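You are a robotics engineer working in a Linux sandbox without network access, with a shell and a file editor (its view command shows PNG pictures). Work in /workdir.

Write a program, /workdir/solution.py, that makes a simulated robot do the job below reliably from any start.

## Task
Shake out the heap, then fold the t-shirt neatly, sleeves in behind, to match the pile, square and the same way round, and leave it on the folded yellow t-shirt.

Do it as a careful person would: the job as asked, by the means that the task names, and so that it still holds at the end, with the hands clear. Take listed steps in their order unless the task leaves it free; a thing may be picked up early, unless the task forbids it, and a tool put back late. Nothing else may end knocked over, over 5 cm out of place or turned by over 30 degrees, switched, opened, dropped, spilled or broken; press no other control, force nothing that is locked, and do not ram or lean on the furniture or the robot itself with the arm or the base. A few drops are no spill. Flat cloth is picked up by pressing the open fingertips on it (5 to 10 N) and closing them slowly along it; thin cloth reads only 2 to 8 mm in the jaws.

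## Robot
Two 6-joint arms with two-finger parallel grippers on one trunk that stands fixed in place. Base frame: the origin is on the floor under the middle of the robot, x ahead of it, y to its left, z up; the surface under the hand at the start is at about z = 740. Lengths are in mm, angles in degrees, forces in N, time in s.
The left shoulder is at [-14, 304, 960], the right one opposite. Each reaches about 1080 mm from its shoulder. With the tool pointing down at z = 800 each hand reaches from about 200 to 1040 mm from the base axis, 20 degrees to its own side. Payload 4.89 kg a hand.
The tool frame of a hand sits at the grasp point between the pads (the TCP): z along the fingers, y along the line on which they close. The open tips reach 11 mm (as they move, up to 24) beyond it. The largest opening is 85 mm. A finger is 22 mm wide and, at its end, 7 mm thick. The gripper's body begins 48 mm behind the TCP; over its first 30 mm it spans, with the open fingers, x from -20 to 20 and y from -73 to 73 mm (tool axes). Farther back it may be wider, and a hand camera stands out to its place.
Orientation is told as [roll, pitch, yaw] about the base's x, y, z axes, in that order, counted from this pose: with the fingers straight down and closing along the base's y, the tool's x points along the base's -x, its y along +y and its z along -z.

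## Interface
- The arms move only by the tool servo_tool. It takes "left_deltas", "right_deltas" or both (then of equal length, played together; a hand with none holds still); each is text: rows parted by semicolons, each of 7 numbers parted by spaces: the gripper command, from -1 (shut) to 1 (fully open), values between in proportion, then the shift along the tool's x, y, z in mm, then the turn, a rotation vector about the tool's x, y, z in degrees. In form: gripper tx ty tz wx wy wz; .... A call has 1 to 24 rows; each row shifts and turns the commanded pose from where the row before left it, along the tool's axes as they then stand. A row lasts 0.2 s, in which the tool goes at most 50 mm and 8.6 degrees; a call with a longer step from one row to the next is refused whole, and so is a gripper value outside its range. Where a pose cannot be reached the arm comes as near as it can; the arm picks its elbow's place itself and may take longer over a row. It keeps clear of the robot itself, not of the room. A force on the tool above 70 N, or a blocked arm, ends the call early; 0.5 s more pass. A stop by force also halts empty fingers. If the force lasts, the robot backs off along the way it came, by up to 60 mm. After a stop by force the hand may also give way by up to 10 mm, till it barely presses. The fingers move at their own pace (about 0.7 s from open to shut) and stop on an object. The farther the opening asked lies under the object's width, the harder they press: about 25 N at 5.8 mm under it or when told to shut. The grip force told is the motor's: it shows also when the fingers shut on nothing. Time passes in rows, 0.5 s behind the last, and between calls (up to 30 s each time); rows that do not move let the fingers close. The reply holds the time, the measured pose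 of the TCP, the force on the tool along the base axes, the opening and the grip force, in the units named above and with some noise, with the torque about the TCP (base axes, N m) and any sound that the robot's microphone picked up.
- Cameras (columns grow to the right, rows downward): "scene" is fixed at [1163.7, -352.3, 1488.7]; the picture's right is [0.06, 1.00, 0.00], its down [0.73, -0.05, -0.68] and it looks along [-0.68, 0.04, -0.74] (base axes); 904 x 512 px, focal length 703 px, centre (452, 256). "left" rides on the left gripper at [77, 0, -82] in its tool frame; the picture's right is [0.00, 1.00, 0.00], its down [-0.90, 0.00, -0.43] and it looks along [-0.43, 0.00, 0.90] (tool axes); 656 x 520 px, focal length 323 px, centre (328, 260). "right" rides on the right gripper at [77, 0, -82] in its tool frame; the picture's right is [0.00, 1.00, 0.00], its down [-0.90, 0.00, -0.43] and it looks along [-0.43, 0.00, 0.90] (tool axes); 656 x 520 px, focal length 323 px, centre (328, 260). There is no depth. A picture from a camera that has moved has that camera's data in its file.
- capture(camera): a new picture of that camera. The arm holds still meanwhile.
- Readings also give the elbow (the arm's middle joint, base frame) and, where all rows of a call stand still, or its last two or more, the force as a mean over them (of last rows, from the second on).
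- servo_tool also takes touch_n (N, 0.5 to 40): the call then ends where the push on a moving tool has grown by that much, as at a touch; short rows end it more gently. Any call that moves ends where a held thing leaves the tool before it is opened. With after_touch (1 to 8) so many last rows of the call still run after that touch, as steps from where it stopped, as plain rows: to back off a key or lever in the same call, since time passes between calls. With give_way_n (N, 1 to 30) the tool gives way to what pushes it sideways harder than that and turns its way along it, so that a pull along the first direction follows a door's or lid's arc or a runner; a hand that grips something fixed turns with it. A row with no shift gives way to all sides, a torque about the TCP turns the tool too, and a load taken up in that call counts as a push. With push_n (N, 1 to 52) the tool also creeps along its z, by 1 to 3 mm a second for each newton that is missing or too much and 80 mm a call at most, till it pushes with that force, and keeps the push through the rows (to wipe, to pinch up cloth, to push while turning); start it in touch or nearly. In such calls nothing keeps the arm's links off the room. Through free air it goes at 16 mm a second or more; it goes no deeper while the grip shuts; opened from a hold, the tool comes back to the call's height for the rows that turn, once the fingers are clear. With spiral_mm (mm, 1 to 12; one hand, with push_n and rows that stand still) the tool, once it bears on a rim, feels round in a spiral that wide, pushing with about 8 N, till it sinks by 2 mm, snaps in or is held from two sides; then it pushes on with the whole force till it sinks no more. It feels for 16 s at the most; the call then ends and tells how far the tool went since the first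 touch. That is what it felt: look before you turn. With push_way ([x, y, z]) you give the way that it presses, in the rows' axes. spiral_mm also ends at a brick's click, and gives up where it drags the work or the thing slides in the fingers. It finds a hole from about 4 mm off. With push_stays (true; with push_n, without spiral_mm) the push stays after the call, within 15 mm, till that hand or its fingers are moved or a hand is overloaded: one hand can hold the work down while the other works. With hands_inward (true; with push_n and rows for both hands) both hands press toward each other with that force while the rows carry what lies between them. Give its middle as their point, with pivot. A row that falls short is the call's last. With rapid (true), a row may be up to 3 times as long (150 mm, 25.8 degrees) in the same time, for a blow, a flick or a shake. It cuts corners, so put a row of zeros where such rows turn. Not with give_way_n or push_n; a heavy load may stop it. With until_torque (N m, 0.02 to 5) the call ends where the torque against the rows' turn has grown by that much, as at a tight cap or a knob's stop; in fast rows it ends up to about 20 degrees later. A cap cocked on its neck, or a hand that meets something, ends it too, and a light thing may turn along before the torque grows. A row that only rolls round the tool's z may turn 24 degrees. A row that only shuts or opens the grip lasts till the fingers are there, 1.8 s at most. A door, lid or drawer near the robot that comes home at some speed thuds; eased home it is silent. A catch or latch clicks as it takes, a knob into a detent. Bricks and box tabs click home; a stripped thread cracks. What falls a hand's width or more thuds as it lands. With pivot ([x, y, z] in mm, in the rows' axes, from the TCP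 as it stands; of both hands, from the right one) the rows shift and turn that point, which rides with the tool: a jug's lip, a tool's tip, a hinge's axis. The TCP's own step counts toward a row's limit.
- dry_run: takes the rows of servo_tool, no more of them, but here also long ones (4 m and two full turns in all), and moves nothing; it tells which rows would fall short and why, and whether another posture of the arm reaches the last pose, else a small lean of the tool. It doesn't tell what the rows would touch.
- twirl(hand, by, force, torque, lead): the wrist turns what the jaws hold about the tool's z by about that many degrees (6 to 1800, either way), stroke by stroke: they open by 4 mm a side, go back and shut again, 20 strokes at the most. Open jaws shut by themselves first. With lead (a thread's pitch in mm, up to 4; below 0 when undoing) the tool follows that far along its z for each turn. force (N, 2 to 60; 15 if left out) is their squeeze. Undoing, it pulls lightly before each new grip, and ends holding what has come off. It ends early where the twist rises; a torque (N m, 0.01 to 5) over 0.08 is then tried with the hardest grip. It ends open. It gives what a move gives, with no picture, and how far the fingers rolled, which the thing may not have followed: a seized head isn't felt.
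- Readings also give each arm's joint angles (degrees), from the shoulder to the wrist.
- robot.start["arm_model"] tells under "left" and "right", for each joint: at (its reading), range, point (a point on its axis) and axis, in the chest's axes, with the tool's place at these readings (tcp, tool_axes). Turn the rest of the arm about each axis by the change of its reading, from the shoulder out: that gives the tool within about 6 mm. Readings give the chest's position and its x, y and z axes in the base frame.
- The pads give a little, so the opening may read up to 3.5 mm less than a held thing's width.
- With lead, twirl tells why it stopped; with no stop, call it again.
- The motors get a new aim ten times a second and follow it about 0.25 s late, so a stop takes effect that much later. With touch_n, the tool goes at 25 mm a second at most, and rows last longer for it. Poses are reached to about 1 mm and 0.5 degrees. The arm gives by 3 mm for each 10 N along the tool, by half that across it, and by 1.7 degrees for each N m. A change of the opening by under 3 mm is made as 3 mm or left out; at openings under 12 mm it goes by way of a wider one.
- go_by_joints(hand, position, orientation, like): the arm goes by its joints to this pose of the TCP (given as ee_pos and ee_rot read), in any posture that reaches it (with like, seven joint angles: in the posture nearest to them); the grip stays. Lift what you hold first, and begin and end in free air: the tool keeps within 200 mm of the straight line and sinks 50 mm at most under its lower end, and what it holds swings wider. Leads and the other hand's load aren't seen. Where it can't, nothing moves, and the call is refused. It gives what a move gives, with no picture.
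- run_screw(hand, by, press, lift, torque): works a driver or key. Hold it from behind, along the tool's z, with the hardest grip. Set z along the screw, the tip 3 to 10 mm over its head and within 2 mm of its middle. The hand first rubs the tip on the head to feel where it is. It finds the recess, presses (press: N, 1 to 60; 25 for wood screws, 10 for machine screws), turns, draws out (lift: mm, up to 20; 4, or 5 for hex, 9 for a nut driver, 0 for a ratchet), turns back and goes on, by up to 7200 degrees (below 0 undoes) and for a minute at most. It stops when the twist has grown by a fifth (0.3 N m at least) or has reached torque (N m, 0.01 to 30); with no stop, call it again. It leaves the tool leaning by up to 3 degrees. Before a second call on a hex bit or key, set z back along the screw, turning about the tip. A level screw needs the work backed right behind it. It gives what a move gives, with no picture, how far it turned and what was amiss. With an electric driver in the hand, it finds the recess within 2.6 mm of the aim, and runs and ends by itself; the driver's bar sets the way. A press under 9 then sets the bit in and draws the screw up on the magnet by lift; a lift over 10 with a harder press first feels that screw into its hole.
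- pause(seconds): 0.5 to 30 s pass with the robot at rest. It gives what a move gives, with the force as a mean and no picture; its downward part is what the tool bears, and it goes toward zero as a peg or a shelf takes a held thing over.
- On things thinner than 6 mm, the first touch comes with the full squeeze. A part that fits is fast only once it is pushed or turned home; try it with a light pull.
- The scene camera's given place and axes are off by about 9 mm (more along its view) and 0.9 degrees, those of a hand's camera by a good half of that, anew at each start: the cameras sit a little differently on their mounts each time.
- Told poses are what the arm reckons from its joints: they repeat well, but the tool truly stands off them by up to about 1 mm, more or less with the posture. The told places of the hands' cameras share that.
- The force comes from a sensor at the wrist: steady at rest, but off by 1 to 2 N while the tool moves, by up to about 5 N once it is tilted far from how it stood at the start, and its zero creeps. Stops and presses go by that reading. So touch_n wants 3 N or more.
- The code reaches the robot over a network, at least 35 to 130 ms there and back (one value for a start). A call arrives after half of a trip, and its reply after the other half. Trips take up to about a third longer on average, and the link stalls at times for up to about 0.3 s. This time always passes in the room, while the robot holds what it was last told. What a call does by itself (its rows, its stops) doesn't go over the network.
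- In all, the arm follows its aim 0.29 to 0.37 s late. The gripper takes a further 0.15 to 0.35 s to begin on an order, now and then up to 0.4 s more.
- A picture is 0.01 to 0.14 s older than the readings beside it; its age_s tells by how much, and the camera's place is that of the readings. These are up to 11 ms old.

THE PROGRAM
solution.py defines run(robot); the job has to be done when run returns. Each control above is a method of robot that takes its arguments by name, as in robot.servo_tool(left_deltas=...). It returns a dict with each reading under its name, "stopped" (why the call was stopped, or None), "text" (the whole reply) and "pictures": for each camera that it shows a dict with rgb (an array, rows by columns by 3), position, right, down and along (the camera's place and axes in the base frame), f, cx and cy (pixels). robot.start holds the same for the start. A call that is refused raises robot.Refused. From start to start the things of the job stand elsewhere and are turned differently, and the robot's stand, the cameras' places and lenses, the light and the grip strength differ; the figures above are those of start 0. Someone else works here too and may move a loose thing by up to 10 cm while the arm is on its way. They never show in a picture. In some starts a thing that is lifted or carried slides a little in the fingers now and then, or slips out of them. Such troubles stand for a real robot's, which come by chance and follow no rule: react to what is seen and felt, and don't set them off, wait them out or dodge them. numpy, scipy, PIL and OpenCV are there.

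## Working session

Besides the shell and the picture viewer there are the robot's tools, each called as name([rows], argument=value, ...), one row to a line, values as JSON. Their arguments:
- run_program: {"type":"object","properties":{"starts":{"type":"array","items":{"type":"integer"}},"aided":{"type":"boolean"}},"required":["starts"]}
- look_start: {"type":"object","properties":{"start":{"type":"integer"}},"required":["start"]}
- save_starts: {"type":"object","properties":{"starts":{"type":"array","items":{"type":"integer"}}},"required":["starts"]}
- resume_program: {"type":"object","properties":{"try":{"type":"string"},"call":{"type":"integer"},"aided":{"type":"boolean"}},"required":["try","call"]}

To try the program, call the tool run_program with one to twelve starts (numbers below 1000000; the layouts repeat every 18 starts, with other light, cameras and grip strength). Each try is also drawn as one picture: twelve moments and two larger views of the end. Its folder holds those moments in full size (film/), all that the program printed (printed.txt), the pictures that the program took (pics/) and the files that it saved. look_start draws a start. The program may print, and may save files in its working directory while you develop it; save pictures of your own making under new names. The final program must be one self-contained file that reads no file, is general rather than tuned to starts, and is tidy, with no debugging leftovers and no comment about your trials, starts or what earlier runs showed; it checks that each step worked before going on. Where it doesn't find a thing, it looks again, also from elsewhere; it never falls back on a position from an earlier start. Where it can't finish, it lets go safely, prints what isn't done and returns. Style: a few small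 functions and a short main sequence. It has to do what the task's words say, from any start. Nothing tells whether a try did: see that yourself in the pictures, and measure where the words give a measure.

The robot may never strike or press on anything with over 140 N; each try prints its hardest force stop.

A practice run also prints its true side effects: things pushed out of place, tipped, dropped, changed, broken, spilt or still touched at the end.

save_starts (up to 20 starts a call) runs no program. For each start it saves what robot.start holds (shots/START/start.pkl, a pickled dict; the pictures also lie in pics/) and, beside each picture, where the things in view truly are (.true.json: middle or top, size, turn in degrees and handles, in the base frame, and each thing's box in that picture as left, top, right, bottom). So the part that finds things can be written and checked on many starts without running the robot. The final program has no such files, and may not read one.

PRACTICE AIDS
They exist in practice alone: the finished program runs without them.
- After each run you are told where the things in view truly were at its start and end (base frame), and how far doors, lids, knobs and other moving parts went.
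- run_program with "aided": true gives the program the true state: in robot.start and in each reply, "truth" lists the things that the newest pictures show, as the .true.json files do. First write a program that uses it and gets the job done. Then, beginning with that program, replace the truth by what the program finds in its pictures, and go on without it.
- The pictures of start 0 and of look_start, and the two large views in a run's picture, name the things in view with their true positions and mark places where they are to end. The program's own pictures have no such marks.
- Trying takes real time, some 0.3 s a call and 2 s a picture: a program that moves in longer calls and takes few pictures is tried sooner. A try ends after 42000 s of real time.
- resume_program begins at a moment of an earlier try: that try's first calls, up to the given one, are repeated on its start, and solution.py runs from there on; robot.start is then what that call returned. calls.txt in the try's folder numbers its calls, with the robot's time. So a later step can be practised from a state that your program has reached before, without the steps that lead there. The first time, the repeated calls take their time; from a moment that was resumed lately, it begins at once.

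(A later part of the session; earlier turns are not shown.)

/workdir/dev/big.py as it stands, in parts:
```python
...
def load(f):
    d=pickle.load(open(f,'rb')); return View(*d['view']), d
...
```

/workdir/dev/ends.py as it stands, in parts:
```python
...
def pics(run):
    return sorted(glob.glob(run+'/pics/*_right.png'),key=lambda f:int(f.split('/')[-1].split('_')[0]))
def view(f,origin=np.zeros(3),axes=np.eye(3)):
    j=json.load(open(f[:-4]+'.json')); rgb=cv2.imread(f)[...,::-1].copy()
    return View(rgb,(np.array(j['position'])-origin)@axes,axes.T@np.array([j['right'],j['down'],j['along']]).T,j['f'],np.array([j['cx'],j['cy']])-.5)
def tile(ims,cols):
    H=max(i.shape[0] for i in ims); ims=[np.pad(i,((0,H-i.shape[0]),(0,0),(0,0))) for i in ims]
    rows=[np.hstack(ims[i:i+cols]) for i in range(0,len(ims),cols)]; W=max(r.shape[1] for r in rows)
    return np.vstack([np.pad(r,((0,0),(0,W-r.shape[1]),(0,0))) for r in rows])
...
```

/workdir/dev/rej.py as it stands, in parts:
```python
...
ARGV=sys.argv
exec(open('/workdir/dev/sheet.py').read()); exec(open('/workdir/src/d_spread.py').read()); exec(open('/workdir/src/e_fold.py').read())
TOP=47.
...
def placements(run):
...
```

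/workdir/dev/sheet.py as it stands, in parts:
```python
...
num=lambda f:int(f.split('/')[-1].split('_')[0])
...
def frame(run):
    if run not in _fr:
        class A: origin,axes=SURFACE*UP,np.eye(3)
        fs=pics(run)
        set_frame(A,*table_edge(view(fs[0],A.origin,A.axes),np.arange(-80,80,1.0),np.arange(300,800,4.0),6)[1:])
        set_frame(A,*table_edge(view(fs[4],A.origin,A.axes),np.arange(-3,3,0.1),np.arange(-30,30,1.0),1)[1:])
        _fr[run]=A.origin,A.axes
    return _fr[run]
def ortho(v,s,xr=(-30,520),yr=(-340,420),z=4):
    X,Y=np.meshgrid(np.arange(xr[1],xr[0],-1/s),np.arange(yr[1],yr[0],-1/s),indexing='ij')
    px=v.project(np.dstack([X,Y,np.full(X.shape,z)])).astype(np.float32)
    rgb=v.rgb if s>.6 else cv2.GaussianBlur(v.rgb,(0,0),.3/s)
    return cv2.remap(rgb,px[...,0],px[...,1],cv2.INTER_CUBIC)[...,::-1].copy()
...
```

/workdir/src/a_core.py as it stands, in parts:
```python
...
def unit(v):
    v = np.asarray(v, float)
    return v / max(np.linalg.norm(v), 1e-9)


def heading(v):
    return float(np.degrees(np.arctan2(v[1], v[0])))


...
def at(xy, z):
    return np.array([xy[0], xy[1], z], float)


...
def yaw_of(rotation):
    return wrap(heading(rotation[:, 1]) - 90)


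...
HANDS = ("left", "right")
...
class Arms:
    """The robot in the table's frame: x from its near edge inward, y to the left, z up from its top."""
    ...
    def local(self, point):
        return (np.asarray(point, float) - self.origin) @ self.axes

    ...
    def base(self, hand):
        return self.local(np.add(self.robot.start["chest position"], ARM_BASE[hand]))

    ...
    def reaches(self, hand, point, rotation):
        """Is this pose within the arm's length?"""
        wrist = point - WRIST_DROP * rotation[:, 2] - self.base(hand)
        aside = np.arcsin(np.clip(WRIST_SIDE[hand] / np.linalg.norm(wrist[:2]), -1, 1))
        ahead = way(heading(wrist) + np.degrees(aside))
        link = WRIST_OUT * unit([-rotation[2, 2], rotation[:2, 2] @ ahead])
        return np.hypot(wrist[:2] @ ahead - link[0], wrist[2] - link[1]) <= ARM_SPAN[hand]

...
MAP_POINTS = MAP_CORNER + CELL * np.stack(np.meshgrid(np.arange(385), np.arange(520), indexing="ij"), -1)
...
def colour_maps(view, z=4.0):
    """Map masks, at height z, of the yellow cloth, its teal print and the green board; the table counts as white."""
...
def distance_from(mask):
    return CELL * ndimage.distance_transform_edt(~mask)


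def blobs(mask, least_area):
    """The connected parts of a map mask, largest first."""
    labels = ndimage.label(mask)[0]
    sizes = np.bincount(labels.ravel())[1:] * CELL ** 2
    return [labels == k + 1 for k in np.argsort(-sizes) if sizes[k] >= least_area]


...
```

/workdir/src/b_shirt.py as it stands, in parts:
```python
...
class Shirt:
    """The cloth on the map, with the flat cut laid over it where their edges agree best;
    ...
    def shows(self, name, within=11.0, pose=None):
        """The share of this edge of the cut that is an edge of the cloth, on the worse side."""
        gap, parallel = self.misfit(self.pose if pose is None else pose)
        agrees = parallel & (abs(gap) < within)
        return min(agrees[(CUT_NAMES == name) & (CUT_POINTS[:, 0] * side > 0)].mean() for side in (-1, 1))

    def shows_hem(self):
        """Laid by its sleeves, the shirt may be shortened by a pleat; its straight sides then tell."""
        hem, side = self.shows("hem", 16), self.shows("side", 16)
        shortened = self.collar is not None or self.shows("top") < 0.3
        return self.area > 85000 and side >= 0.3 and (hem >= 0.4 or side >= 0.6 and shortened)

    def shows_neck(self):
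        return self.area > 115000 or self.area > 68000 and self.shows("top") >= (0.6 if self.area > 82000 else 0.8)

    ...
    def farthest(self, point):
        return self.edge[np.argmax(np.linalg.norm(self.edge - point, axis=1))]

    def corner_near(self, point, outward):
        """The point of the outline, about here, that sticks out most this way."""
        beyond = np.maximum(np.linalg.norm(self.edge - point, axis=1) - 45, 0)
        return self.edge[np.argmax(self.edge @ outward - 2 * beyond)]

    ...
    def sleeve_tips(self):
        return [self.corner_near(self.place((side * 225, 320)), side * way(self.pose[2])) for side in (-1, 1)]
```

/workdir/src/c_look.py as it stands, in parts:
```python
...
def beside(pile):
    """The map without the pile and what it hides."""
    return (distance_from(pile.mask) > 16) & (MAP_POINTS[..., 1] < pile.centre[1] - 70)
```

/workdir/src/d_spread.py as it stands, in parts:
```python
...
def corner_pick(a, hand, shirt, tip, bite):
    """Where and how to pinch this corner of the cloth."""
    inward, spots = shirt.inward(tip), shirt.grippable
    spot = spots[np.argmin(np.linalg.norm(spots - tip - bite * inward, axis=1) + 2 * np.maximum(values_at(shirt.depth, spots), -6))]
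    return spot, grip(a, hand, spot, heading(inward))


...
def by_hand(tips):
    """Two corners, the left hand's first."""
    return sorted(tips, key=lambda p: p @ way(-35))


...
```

View /tmp/s59.png

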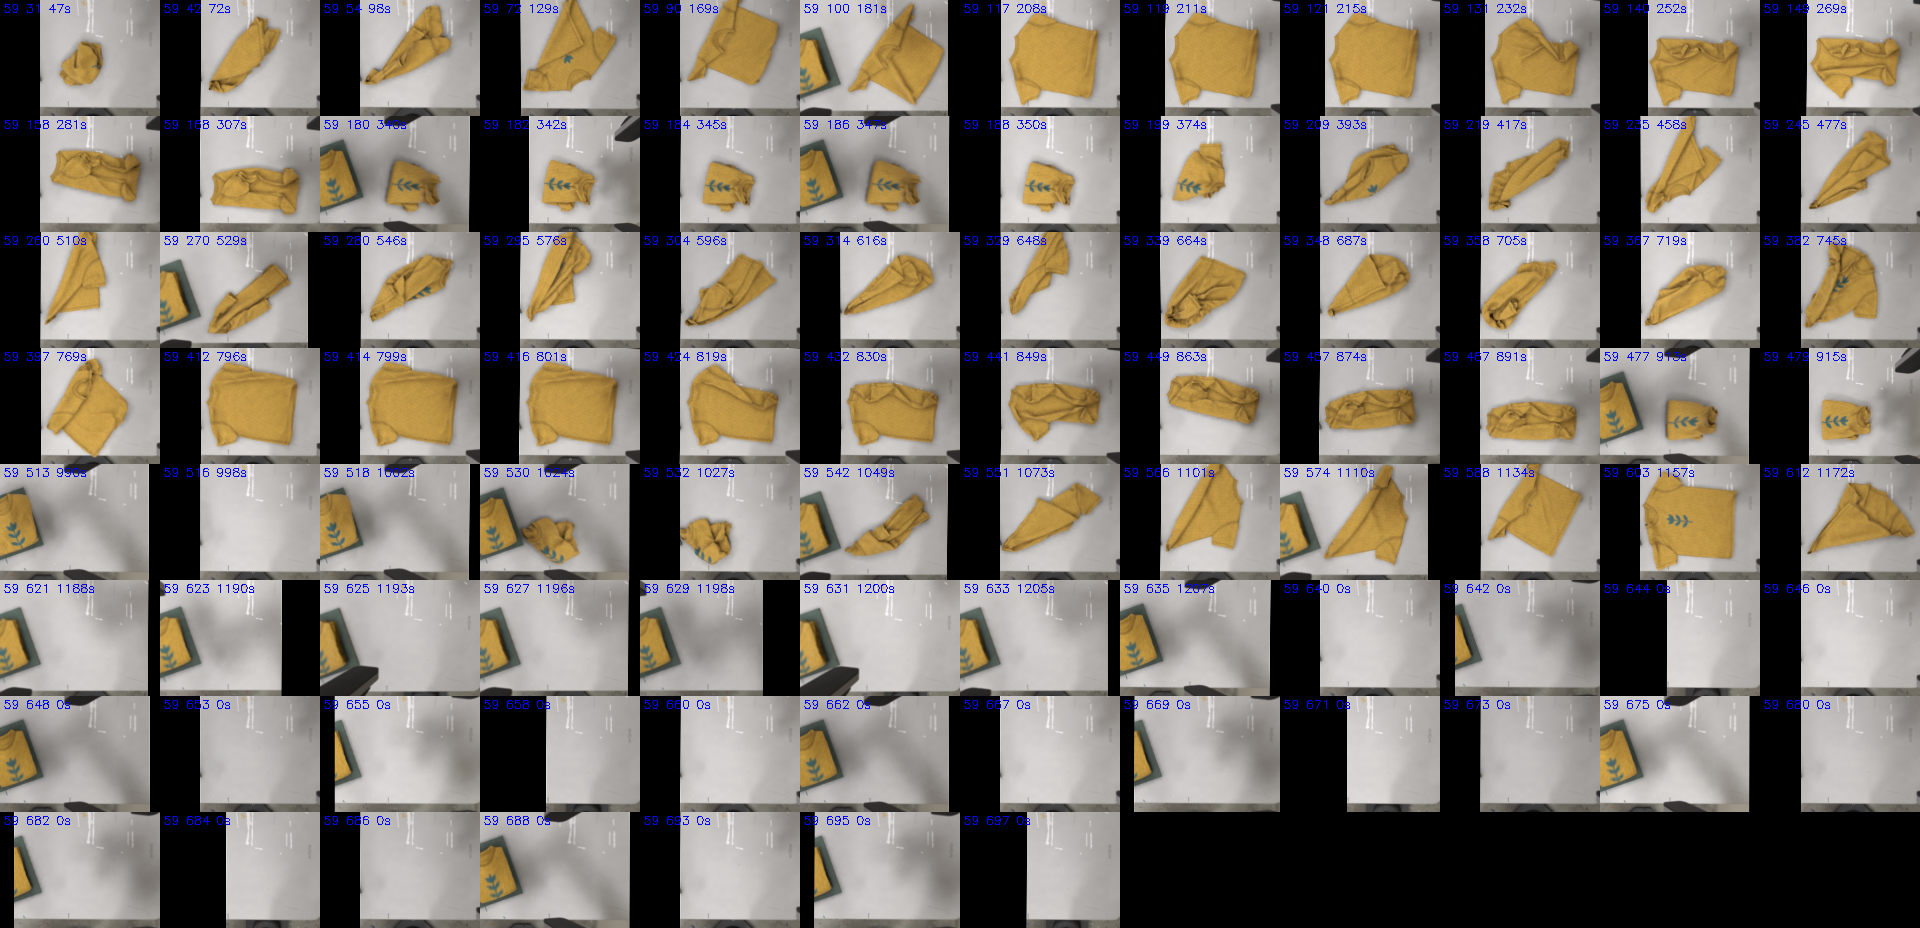

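View /tmp/r031.png

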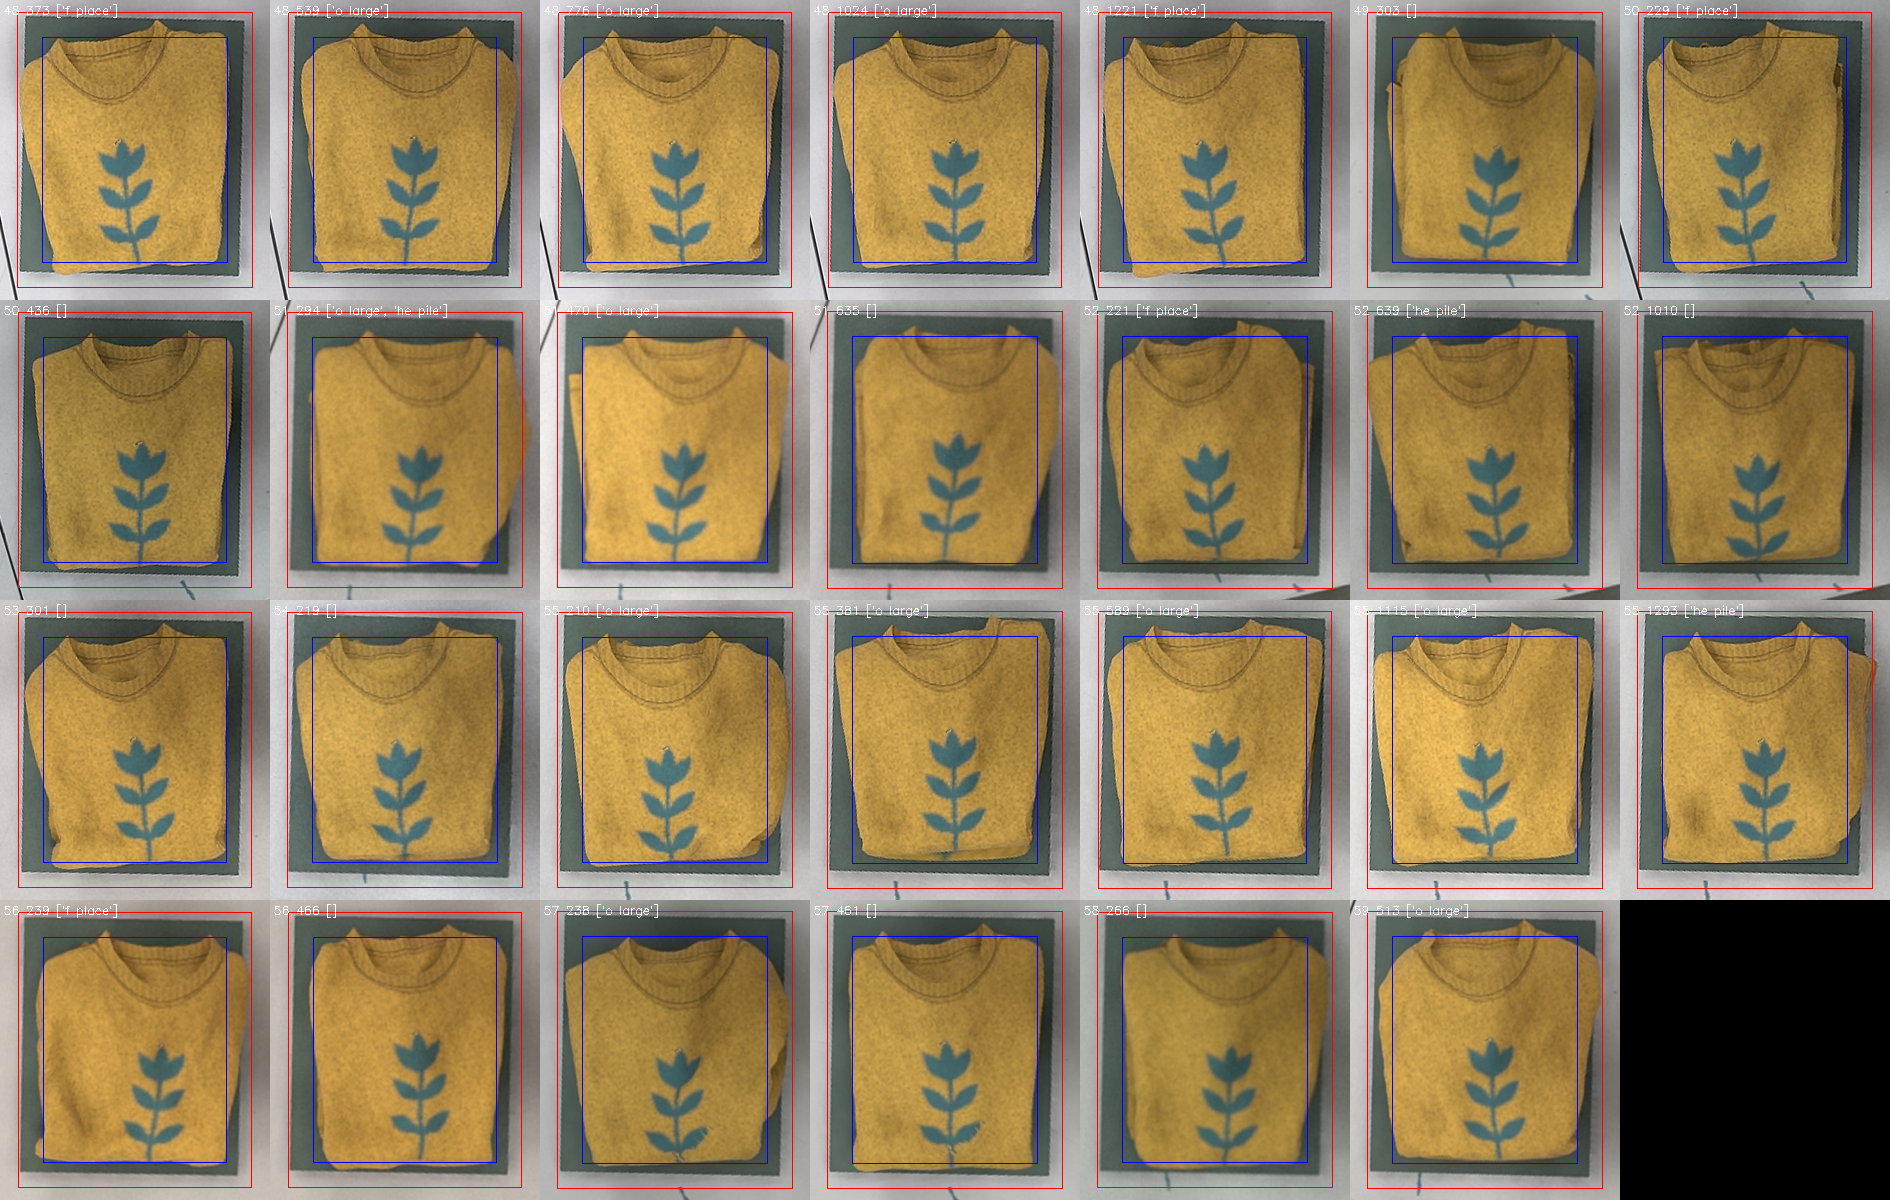

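```bash
cd /workdir && ls runs/031_start59/film; python3 - <<'EOF'
import glob,json,cv2,numpy as np
run='runs/031_start59'
fs=sorted(glob.glob(run+'/pics/*_right.png'),key=lambda f:int(f.split('/')[-1].split('_')[0]))[1:]
L=[l.strip() for l in open(run+'/calls.txt')]; k=0
for l in L:
    tag=''
    if 'capture' in l: tag=fs[k].split('/')[-1]; k+=1
    if 505<int(l.split()[0])<590: print(l,tag)
ims=[cv2.imread(run+'/pics/%d_right.png'%n) for n in (612,621,623,625,627,635)]
cv2.imwrite('/tmp/a.png',np.vstack([np.hstack(ims[:3]),np.hstack(ims[3:])]))
EOF
```

```text
00_0s.png
01_40s.png
02_85s.png
03_141s.png
04_200s.png
05_281s.png
06_391s.png
07_544s.png
08_712s.png
09_882s.png
10_1033s.png
11_1212s.png
506 974.5 s dry_run 
507 978.8 s servo_tool 
508 980.3 s servo_tool 
509 981.4 s servo_tool 
510 984.3 s servo_tool 
511 984.3 s capture 566_right.png
512 988.0 s servo_tool 
513 989.5 s servo_tool 
514 994.8 s servo_tool 
515 996.4 s servo_tool 
516 997.9 s servo_tool 
517 999.0 s servo_tool 
518 1001.9 s servo_tool 
519 1002.0 s capture 574_right.png
520 1002.3 s dry_run 
521 1004.4 s servo_tool 
522 1006.0 s servo_tool 
523 1007.5 s servo_tool 
524 1010.2 s servo_tool 
525 1012.9 s servo_tool 
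526 1016.0 s servo_tool 
527 1018.0 s servo_tool 
528 1018.1 s dry_run 
529 1022.2 s servo_tool 
530 1024.1 s servo_tool 
531 1025.2 s servo_tool 
532 1027.3 s servo_tool 
533 1027.4 s capture 588_right.png
534 1027.7 s dry_run 
535 1029.8 s servo_tool 
536 1031.6 s servo_tool 
537 1033.1 s servo_tool 
538 1039.0 s servo_tool 
539 1043.3 s servo_tool 
540 1046.0 s servo_tool 
541 1048.8 s servo_tool 
542 1048.8 s dry_run 
543 1052.8 s servo_tool 
544 1055.4 s servo_tool 
545 1056.5 s servo_tool 
546 1058.7 s servo_tool 
547 1058.7 s capture 603_right.png
548 1061.1 s servo_tool 
549 1062.7 s servo_tool 
550 1068.6 s servo_tool 
551 1072.8 s servo_tool 
552 1075.9 s servo_tool 
553 1077.6 s servo_tool 
554 1078.7 s servo_tool 
555 1080.6 s servo_tool 
556 1080.7 s capture 612_right.png
557 1083.9 s servo_tool 
558 1085.4 s servo_tool 
559 1091.3 s servo_tool 
560 1094.2 s servo_tool 
561 1095.9 s servo_tool 
562 1097.1 s servo_tool 
563 1099.1 s servo_tool 
564 1099.1 s capture 621_right.png
565 1100.7 s servo_tool 
566 1100.7 s capture 623_right.png
567 1103.4 s servo_tool 
568 1103.5 s capture 625_right.png
569 1105.8 s servo_tool 
570 1105.9 s capture 627_right.png
571 1107.2 s servo_tool 
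572 1107.3 s capture 629_right.png
573 1110.1 s servo_tool 
574 1110.1 s capture 631_right.png
575 1112.5 s servo_tool 
576 1112.5 s capture 633_right.png
577 1115.7 s servo_tool 
578 1115.7 s capture 635_right.png
579 1118.4 s servo_tool 
580 1121.7 s servo_tool 
581 1123.1 s servo_tool 
582 1126.2 s servo_tool 
583 1126.2 s capture 640_right.png
584 1128.5 s servo_tool 
585 1128.6 s capture 642_right.png
586 1131.3 s servo_tool 
587 1131.3 s capture 644_right.png
588 1133.7 s servo_tool 
589 1133.7 s capture 646_right.png
```

View /tmp/a.png

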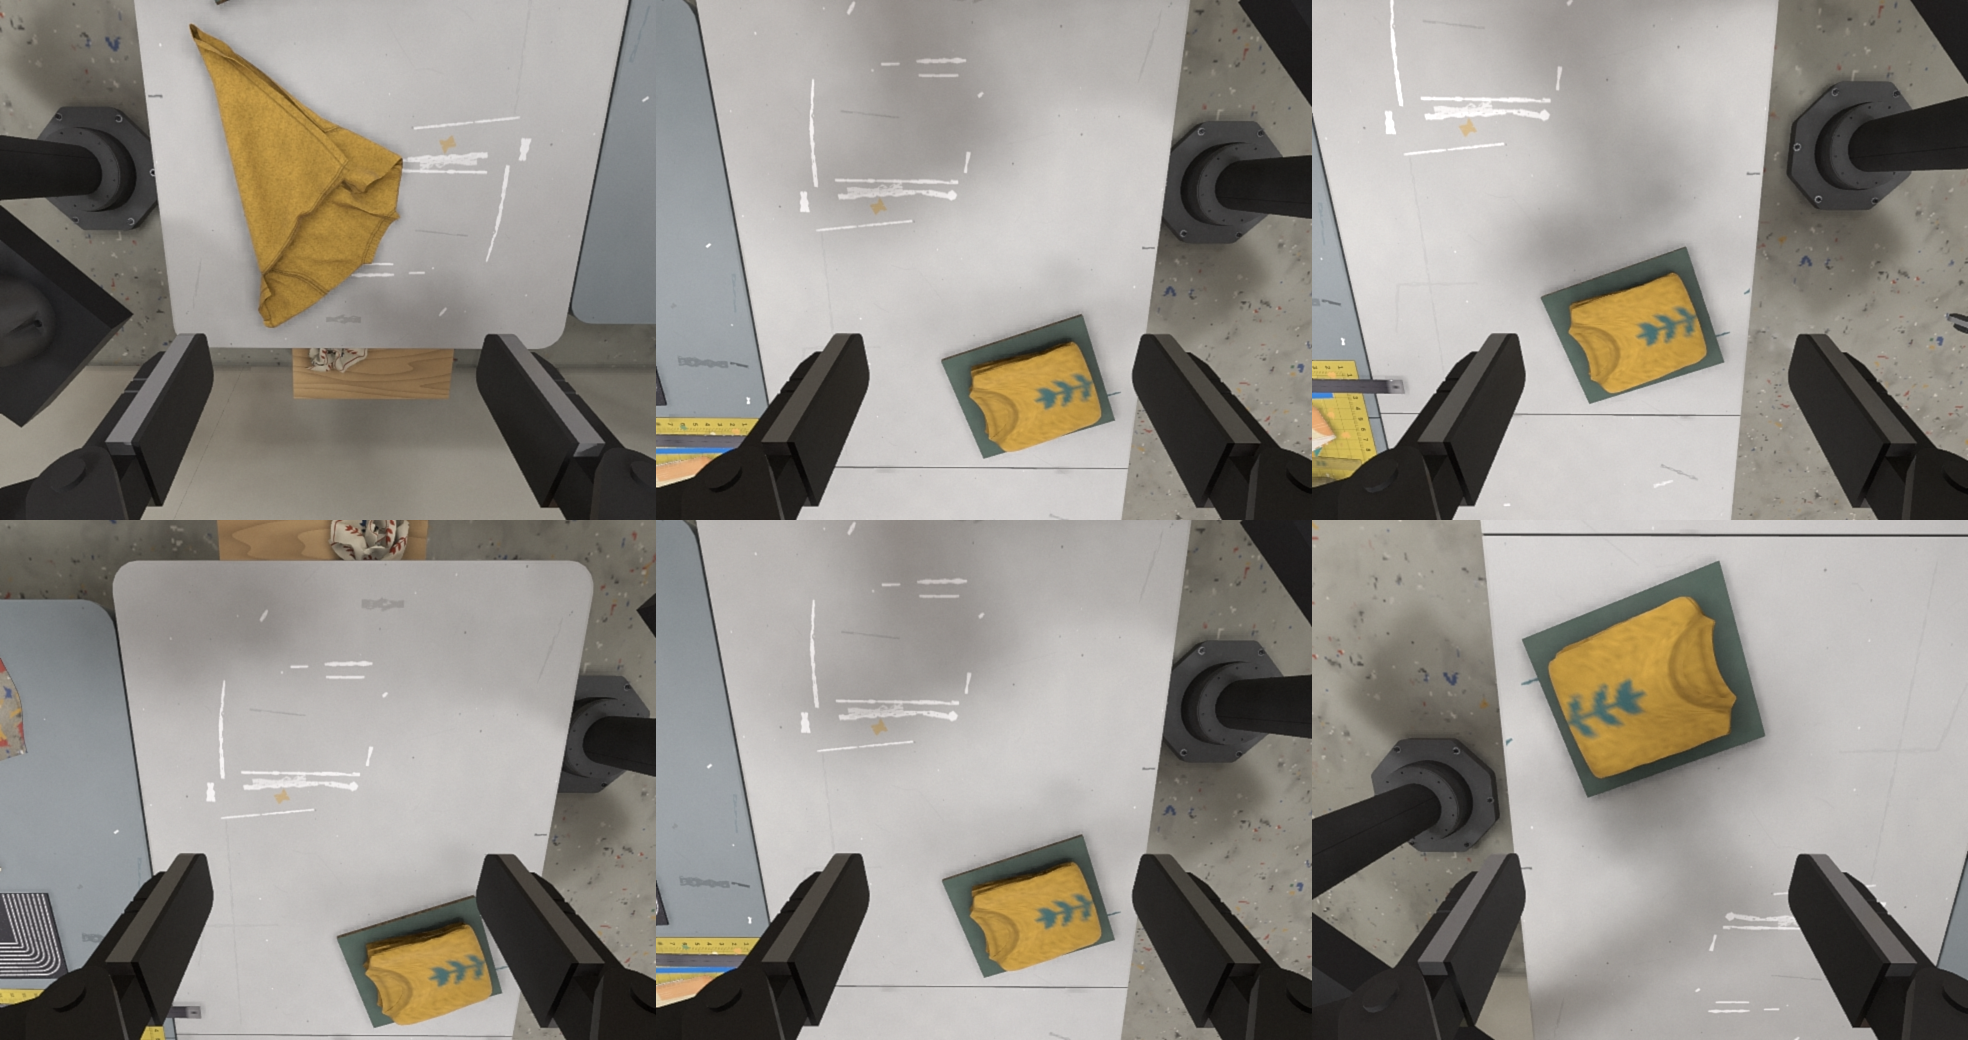

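```bash
cd /workdir && cat > dev/t30.py <<'EOF'
import sys,pickle
exec(open('/workdir/dev/rej.py').read())
run='runs/031_start59'; n,last,pile,packet,now,r,j=placements(run)[0]
v=r.v([f for f in r.fs if num(f)==612][0]); cloth,printed,_=colour_maps(v)
s=Shirt(blobs(cloth&beside(pile),3000)[0],printed,(MAP_POINTS[...,0]>=18)&(distance_from(pile.mask)>60),None)
print(s.area,s.shows('top'),s.shows_hem(),s.shows_neck(),s.sleeve_tips(),heading(s.up))
class R: start=pickle.load(open('shots/5/start.pkl','rb'))
a=Arms(R); a.origin,a.axes=r.origin,r.axes
print(a.base('right'),a.base('left'),a.local([[354,-452,22],[303,-375,2],[424,-301,2],[386,-466,65],[238,-533,1],[345,-583,23]]))
anchor=np.array([125.,160]); tail=s.farthest(anchor); head=s.corner_near(anchor,unit(anchor-tail)); print(tail,head)
for tips in (s.sleeve_tips(),[head,tail]):
    tips=by_hand(tips); picks={h:corner_pick(a,h,s,t,13) for h,t in zip(HANDS,tips)}
    spot=picks['left'][0]; y=np.clip(spot[1]-0.3*max(spot[0]-100,0),-120,150); goal=np.array([np.interp(y,(-120,150),(50,135)),y])
    p=corner_pick(a,'right',s,tips[0],13); print(tips,spot,a.reaches('left',at(spot,20),picks['left'][1]),goal,p[0],yaw_of(p[1]),p[1][:,2])
EOF
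python3 dev/t30.py; cat > dev/t31.py <<'EOF'
# pictures before and after every drag
import sys
exec(open('/workdir/dev/sheet.py').read())
ims=[]
for run in sorted(glob.glob('runs/03[01]*')):
    fs=pics(run)[1:]; L=[l.split() for l in open(run+'/calls.txt')]; idx=[i for i,l in enumerate(L) if l[3]=='capture']
    for k in range(len(idx)-1):
        c=[l for l in L[idx[k]:idx[k+1]] if l[3]!='dry_run']
        if len(c)==8:
            d=np.diff([float(l[1]) for l in c]); v0=view(fs[k],*frame(run))
            if v0.origin[2]>550 and d[3]>2.0:
                for f in fs[k:k+2]:
                    im=ortho(view(f,*frame(run)),.3); cv2.putText(im,'%s %d %.1f'%(run[-2:],num(f),d[3]),(3,12),0,.4,(255,255,255),1); ims.append(im)
cv2.imwrite('/tmp/a.png',tile(ims,8))
EOF
python3 dev/t31.py
```

```text
84452.0 0.5555555555555556 False False [array([404.,  10.]), array([ 186., -306.])] -36.07063323985179
[-234.40439725 -255.52977283  220.        ] [-826.29713362  340.50964586  220.        ] [[  -3.31375671  -71.28546259 -718.        ]
 [ -93.75869844  -52.58486058 -738.        ]
 [ -60.04357086   85.18411333 -738.        ]
 [  29.2573858   -58.67115818 -675.        ]
 [ -28.54859114 -210.4982606  -739.        ]
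 [  82.60718816 -170.58093696 -717.        ]]
[ 196. -306.] [ 96. 190.]
[array([404.,  10.]), array([ 186., -306.])] [396.   0.] False [ 59.82222222 -88.8       ] [396.   0.] 54.016632581291844 [ 0.  0. -1.]
[array([ 96., 190.]), array([ 196., -306.])] [104. 178.] True [135. 150.] [104. 178.] -55.940984069626865 [ 0.  0. -1.]
```

View /tmp/a.png

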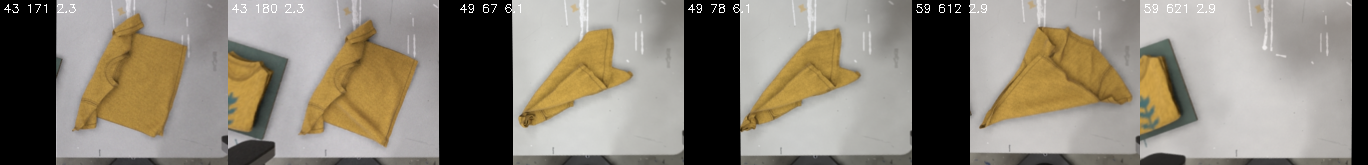

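```bash
cd /workdir && for f in runs/029_start{0,11,33,34}/log.txt; do grep -B3 -h "^FLAWS" $f | grep -h "ONPILE\|STACK" | cut -c1-230; done; ls runs/029_start11/*.jpg runs/029_start34/*.jpg runs/029_start0/*.jpg; python3 - <<'EOF'
import cv2,glob,numpy as np
rows=[]
for run in ('029_start0','029_start11','029_start34'):
    fs=sorted(glob.glob('runs/%s/s*.jpg'%run))[:4]
    rows.append(np.hstack([cv2.resize(cv2.imread(f),(480,272)) for f in fs]))
cv2.imwrite('/tmp/a.png',np.vstack(rows))
EOF
```

```text
      ONPILE hem [[88, 6, 11], [77, -53, 17]] slv [[-31, -48, 9], [7, -33, 16]] neck [100, 11, 6] corners [[-110, 75, 19], [-111, -83, 10], [87, -83, 15], [81, 93, 8]] thick 41.0
STACK ['see_pile', 'flaws', 'hooked'] [188.2 369.8] 9.2 [188.7 230.8] out 3 print 1536.0 [ -8.2 -59.4] W [-89  85] [-89  88] [-94  94] [-97  96] [-94  92]
      ONPILE hem [[77, 32, 7], [55, -28, 8]] slv [[32, -49, 10], [31, -11, 9]] neck [97, -1, 1] corners [[-118, 75, 17], [-109, -86, 12], [80, -112, -5], [76, 106, 6]] thick 34.0
STACK ['see_pile', 'flaws', 'hooked'] [183.  366.1] 7.9 [197.  230.8] out 13 print 1576.0 [ -5.3 -45.2] W [-93  82] [-94  91] [-98  98] [-107  102] [-111  107]
      ONPILE hem [[56, 10, 12], [71, -46, 6]] slv [[73, 7, 9], [37, 25, 9]] neck [105, 0, 1] corners [[-118, 73, 9], [-116, -89, 17], [95, -115, 8], [93, 85, 5]] thick 33.0
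STACK ['see_pile', 'flaws', 'hooked'] [189.5 363. ] 5.5 [193.5 243.5] out 9 print 1564.0 [ -2.5 -46.3] W [-89  90] [-92  92] [-96  97] [-103  103] [-101  106]
      ONPILE hem [[72, 37, 9], [64, -67, 11]] slv [[62, 7, 6], [43, -24, 15]] neck [100, 18, 1] corners [[-120, 74, 27], [-108, -86, 8], [94, -110, 0], [80, 110, 10]] thick 35.0
STACK ['see_pile', 'flaws', 'hooked'] [227.2 404.7] 6.2 [201.4 239.3] out 14 print 1516.0 [  1.2 -50.7] W [-85  89] [-92  94] [-101  101] [-107  109] [-110  114]
      ONPILE hem [[49, 21, 10], [65, -33, 12]] slv [[34, -56, 9], [9, 35, 9]] neck [106, -11, 4] corners [[-113, 84, 27], [-117, -88, 17], [90, -111, -13], [91, 94, 1]] thick 37.0
STACK ['see_pile', 'flaws', 'hooked'] [225.7 398.1] 3.4 [202.8 243. ] out 5 print 1444.0 [  8.7 -40.4] W [-96  89] [-96  94] [-101  102] [-106  102] [-103  101]
      ONPILE hem [[77, 44, 4], [65, -64, 1]] slv [[-6, -112, -4], [18, 27, 8]] neck [105, 11, 1] corners [[-116, 69, 16], [-106, -73, 26], [91, -102, 26], [92, 97, 14]] thick 37.0
STACK ['see_pile', 'flaws', 'hooked'] [234.  380.7] 20.3 [205.4 239.4] out 13 print 1344.0 [-12.8 -47.8] W [-94  77] [-97  85] [-102  104] [-109  109] [-115  100]
      ONPILE hem [[74, 54, 7], [64, -40, 8]] slv [[32, -42, 8], [9, -15, 15]] neck [102, 18, 5] corners [[-119, 76, 23], [-108, -86, 12], [100, -99, 10], [76, 111, 2]] thick 36.0
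STACK ['see_pile', 'flaws', 'hooked'] [226.5 390.1] 22.8 [204.4 236.9] out 8 print 1480.0 [ -4.6 -44.6] W [-94  87] [-99 100] [-102  103] [-107  105] [-109  107]
      ONPILE hem [[76, 24, 10], [73, -39, 15]] slv [[-32, -13, 11], [0, 7, 7]] neck [92, 5, 2] corners [[-108, -86, 10], [97, -71, 19], [86, 83, 7], [-112, 76, 18]] thick 39.0
STACK ['see_pile', 'flaws', 'hooked'] [178.9 360.7] -10.4 [184.7 224.3] out 5 print 1520.0 [ -2.2 -50.8] W [-90  85] [-90  91] [-92  94] [-95  97] [-94  92]
      ONPILE hem [[69, 19, 10], [68, -8, 7]] slv [[51, 13, 10], [18, 64, 9]] neck [103, 22, 1] corners [[-109, -78, 24], [94, -95, 9], [84, 113, 10], [-112, 79, 17]] thick 39.0
STACK ['see_pile', 'flaws', 'hooked'] [183.  362.9] -10.4 [203.1 238.3] out 7 print 1468.0 [  0.3 -45.3] W [-88  82] [-96  92] [-102  102] [-104  106] [-108  102]
runs/029_start0/s292_above.jpg
runs/029_start0/s294_landed.jpg
runs/029_start0/s297_rest.jpg
runs/029_start0/s303_out.jpg
runs/029_start0/s324_done.jpg
runs/029_start0/s585_above.jpg
runs/029_start0/s587_landed.jpg
runs/029_start0/s589_rest.jpg
runs/029_start0/s596_out.jpg
runs/029_start0/s617_done.jpg
runs/029_start0/s933_above.jpg
runs/029_start0/s936_landed.jpg
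runs/029_start0/s938_rest.jpg
runs/029_start0/s945_out.jpg
runs/029_start0/s966_done.jpg
runs/029_start11/s352_above.jpg
runs/029_start11/s354_landed.jpg
runs/029_start11/s356_rest.jpg
runs/029_start11/s363_out.jpg
runs/029_start11/s385_done.jpg
runs/029_start11/s897_above.jpg
runs/029_start11/s899_landed.jpg
runs/029_start11/s901_rest.jpg
runs/029_start11/s908_out.jpg
runs/029_start11/s930_done.jpg
runs/029_start34/s383_above.jpg
runs/029_start34/s385_landed.jpg
runs/029_start34/s387_rest.jpg
runs/029_start34/s394_out.jpg
runs/029_start34/s415_done.jpg
runs/029_start34/s853_above.jpg
runs/029_start34/s855_landed.jpg
runs/029_start34/s857_rest.jpg
runs/029_start34/s864_out.jpg
runs/029_start34/s885_done.jpg
```

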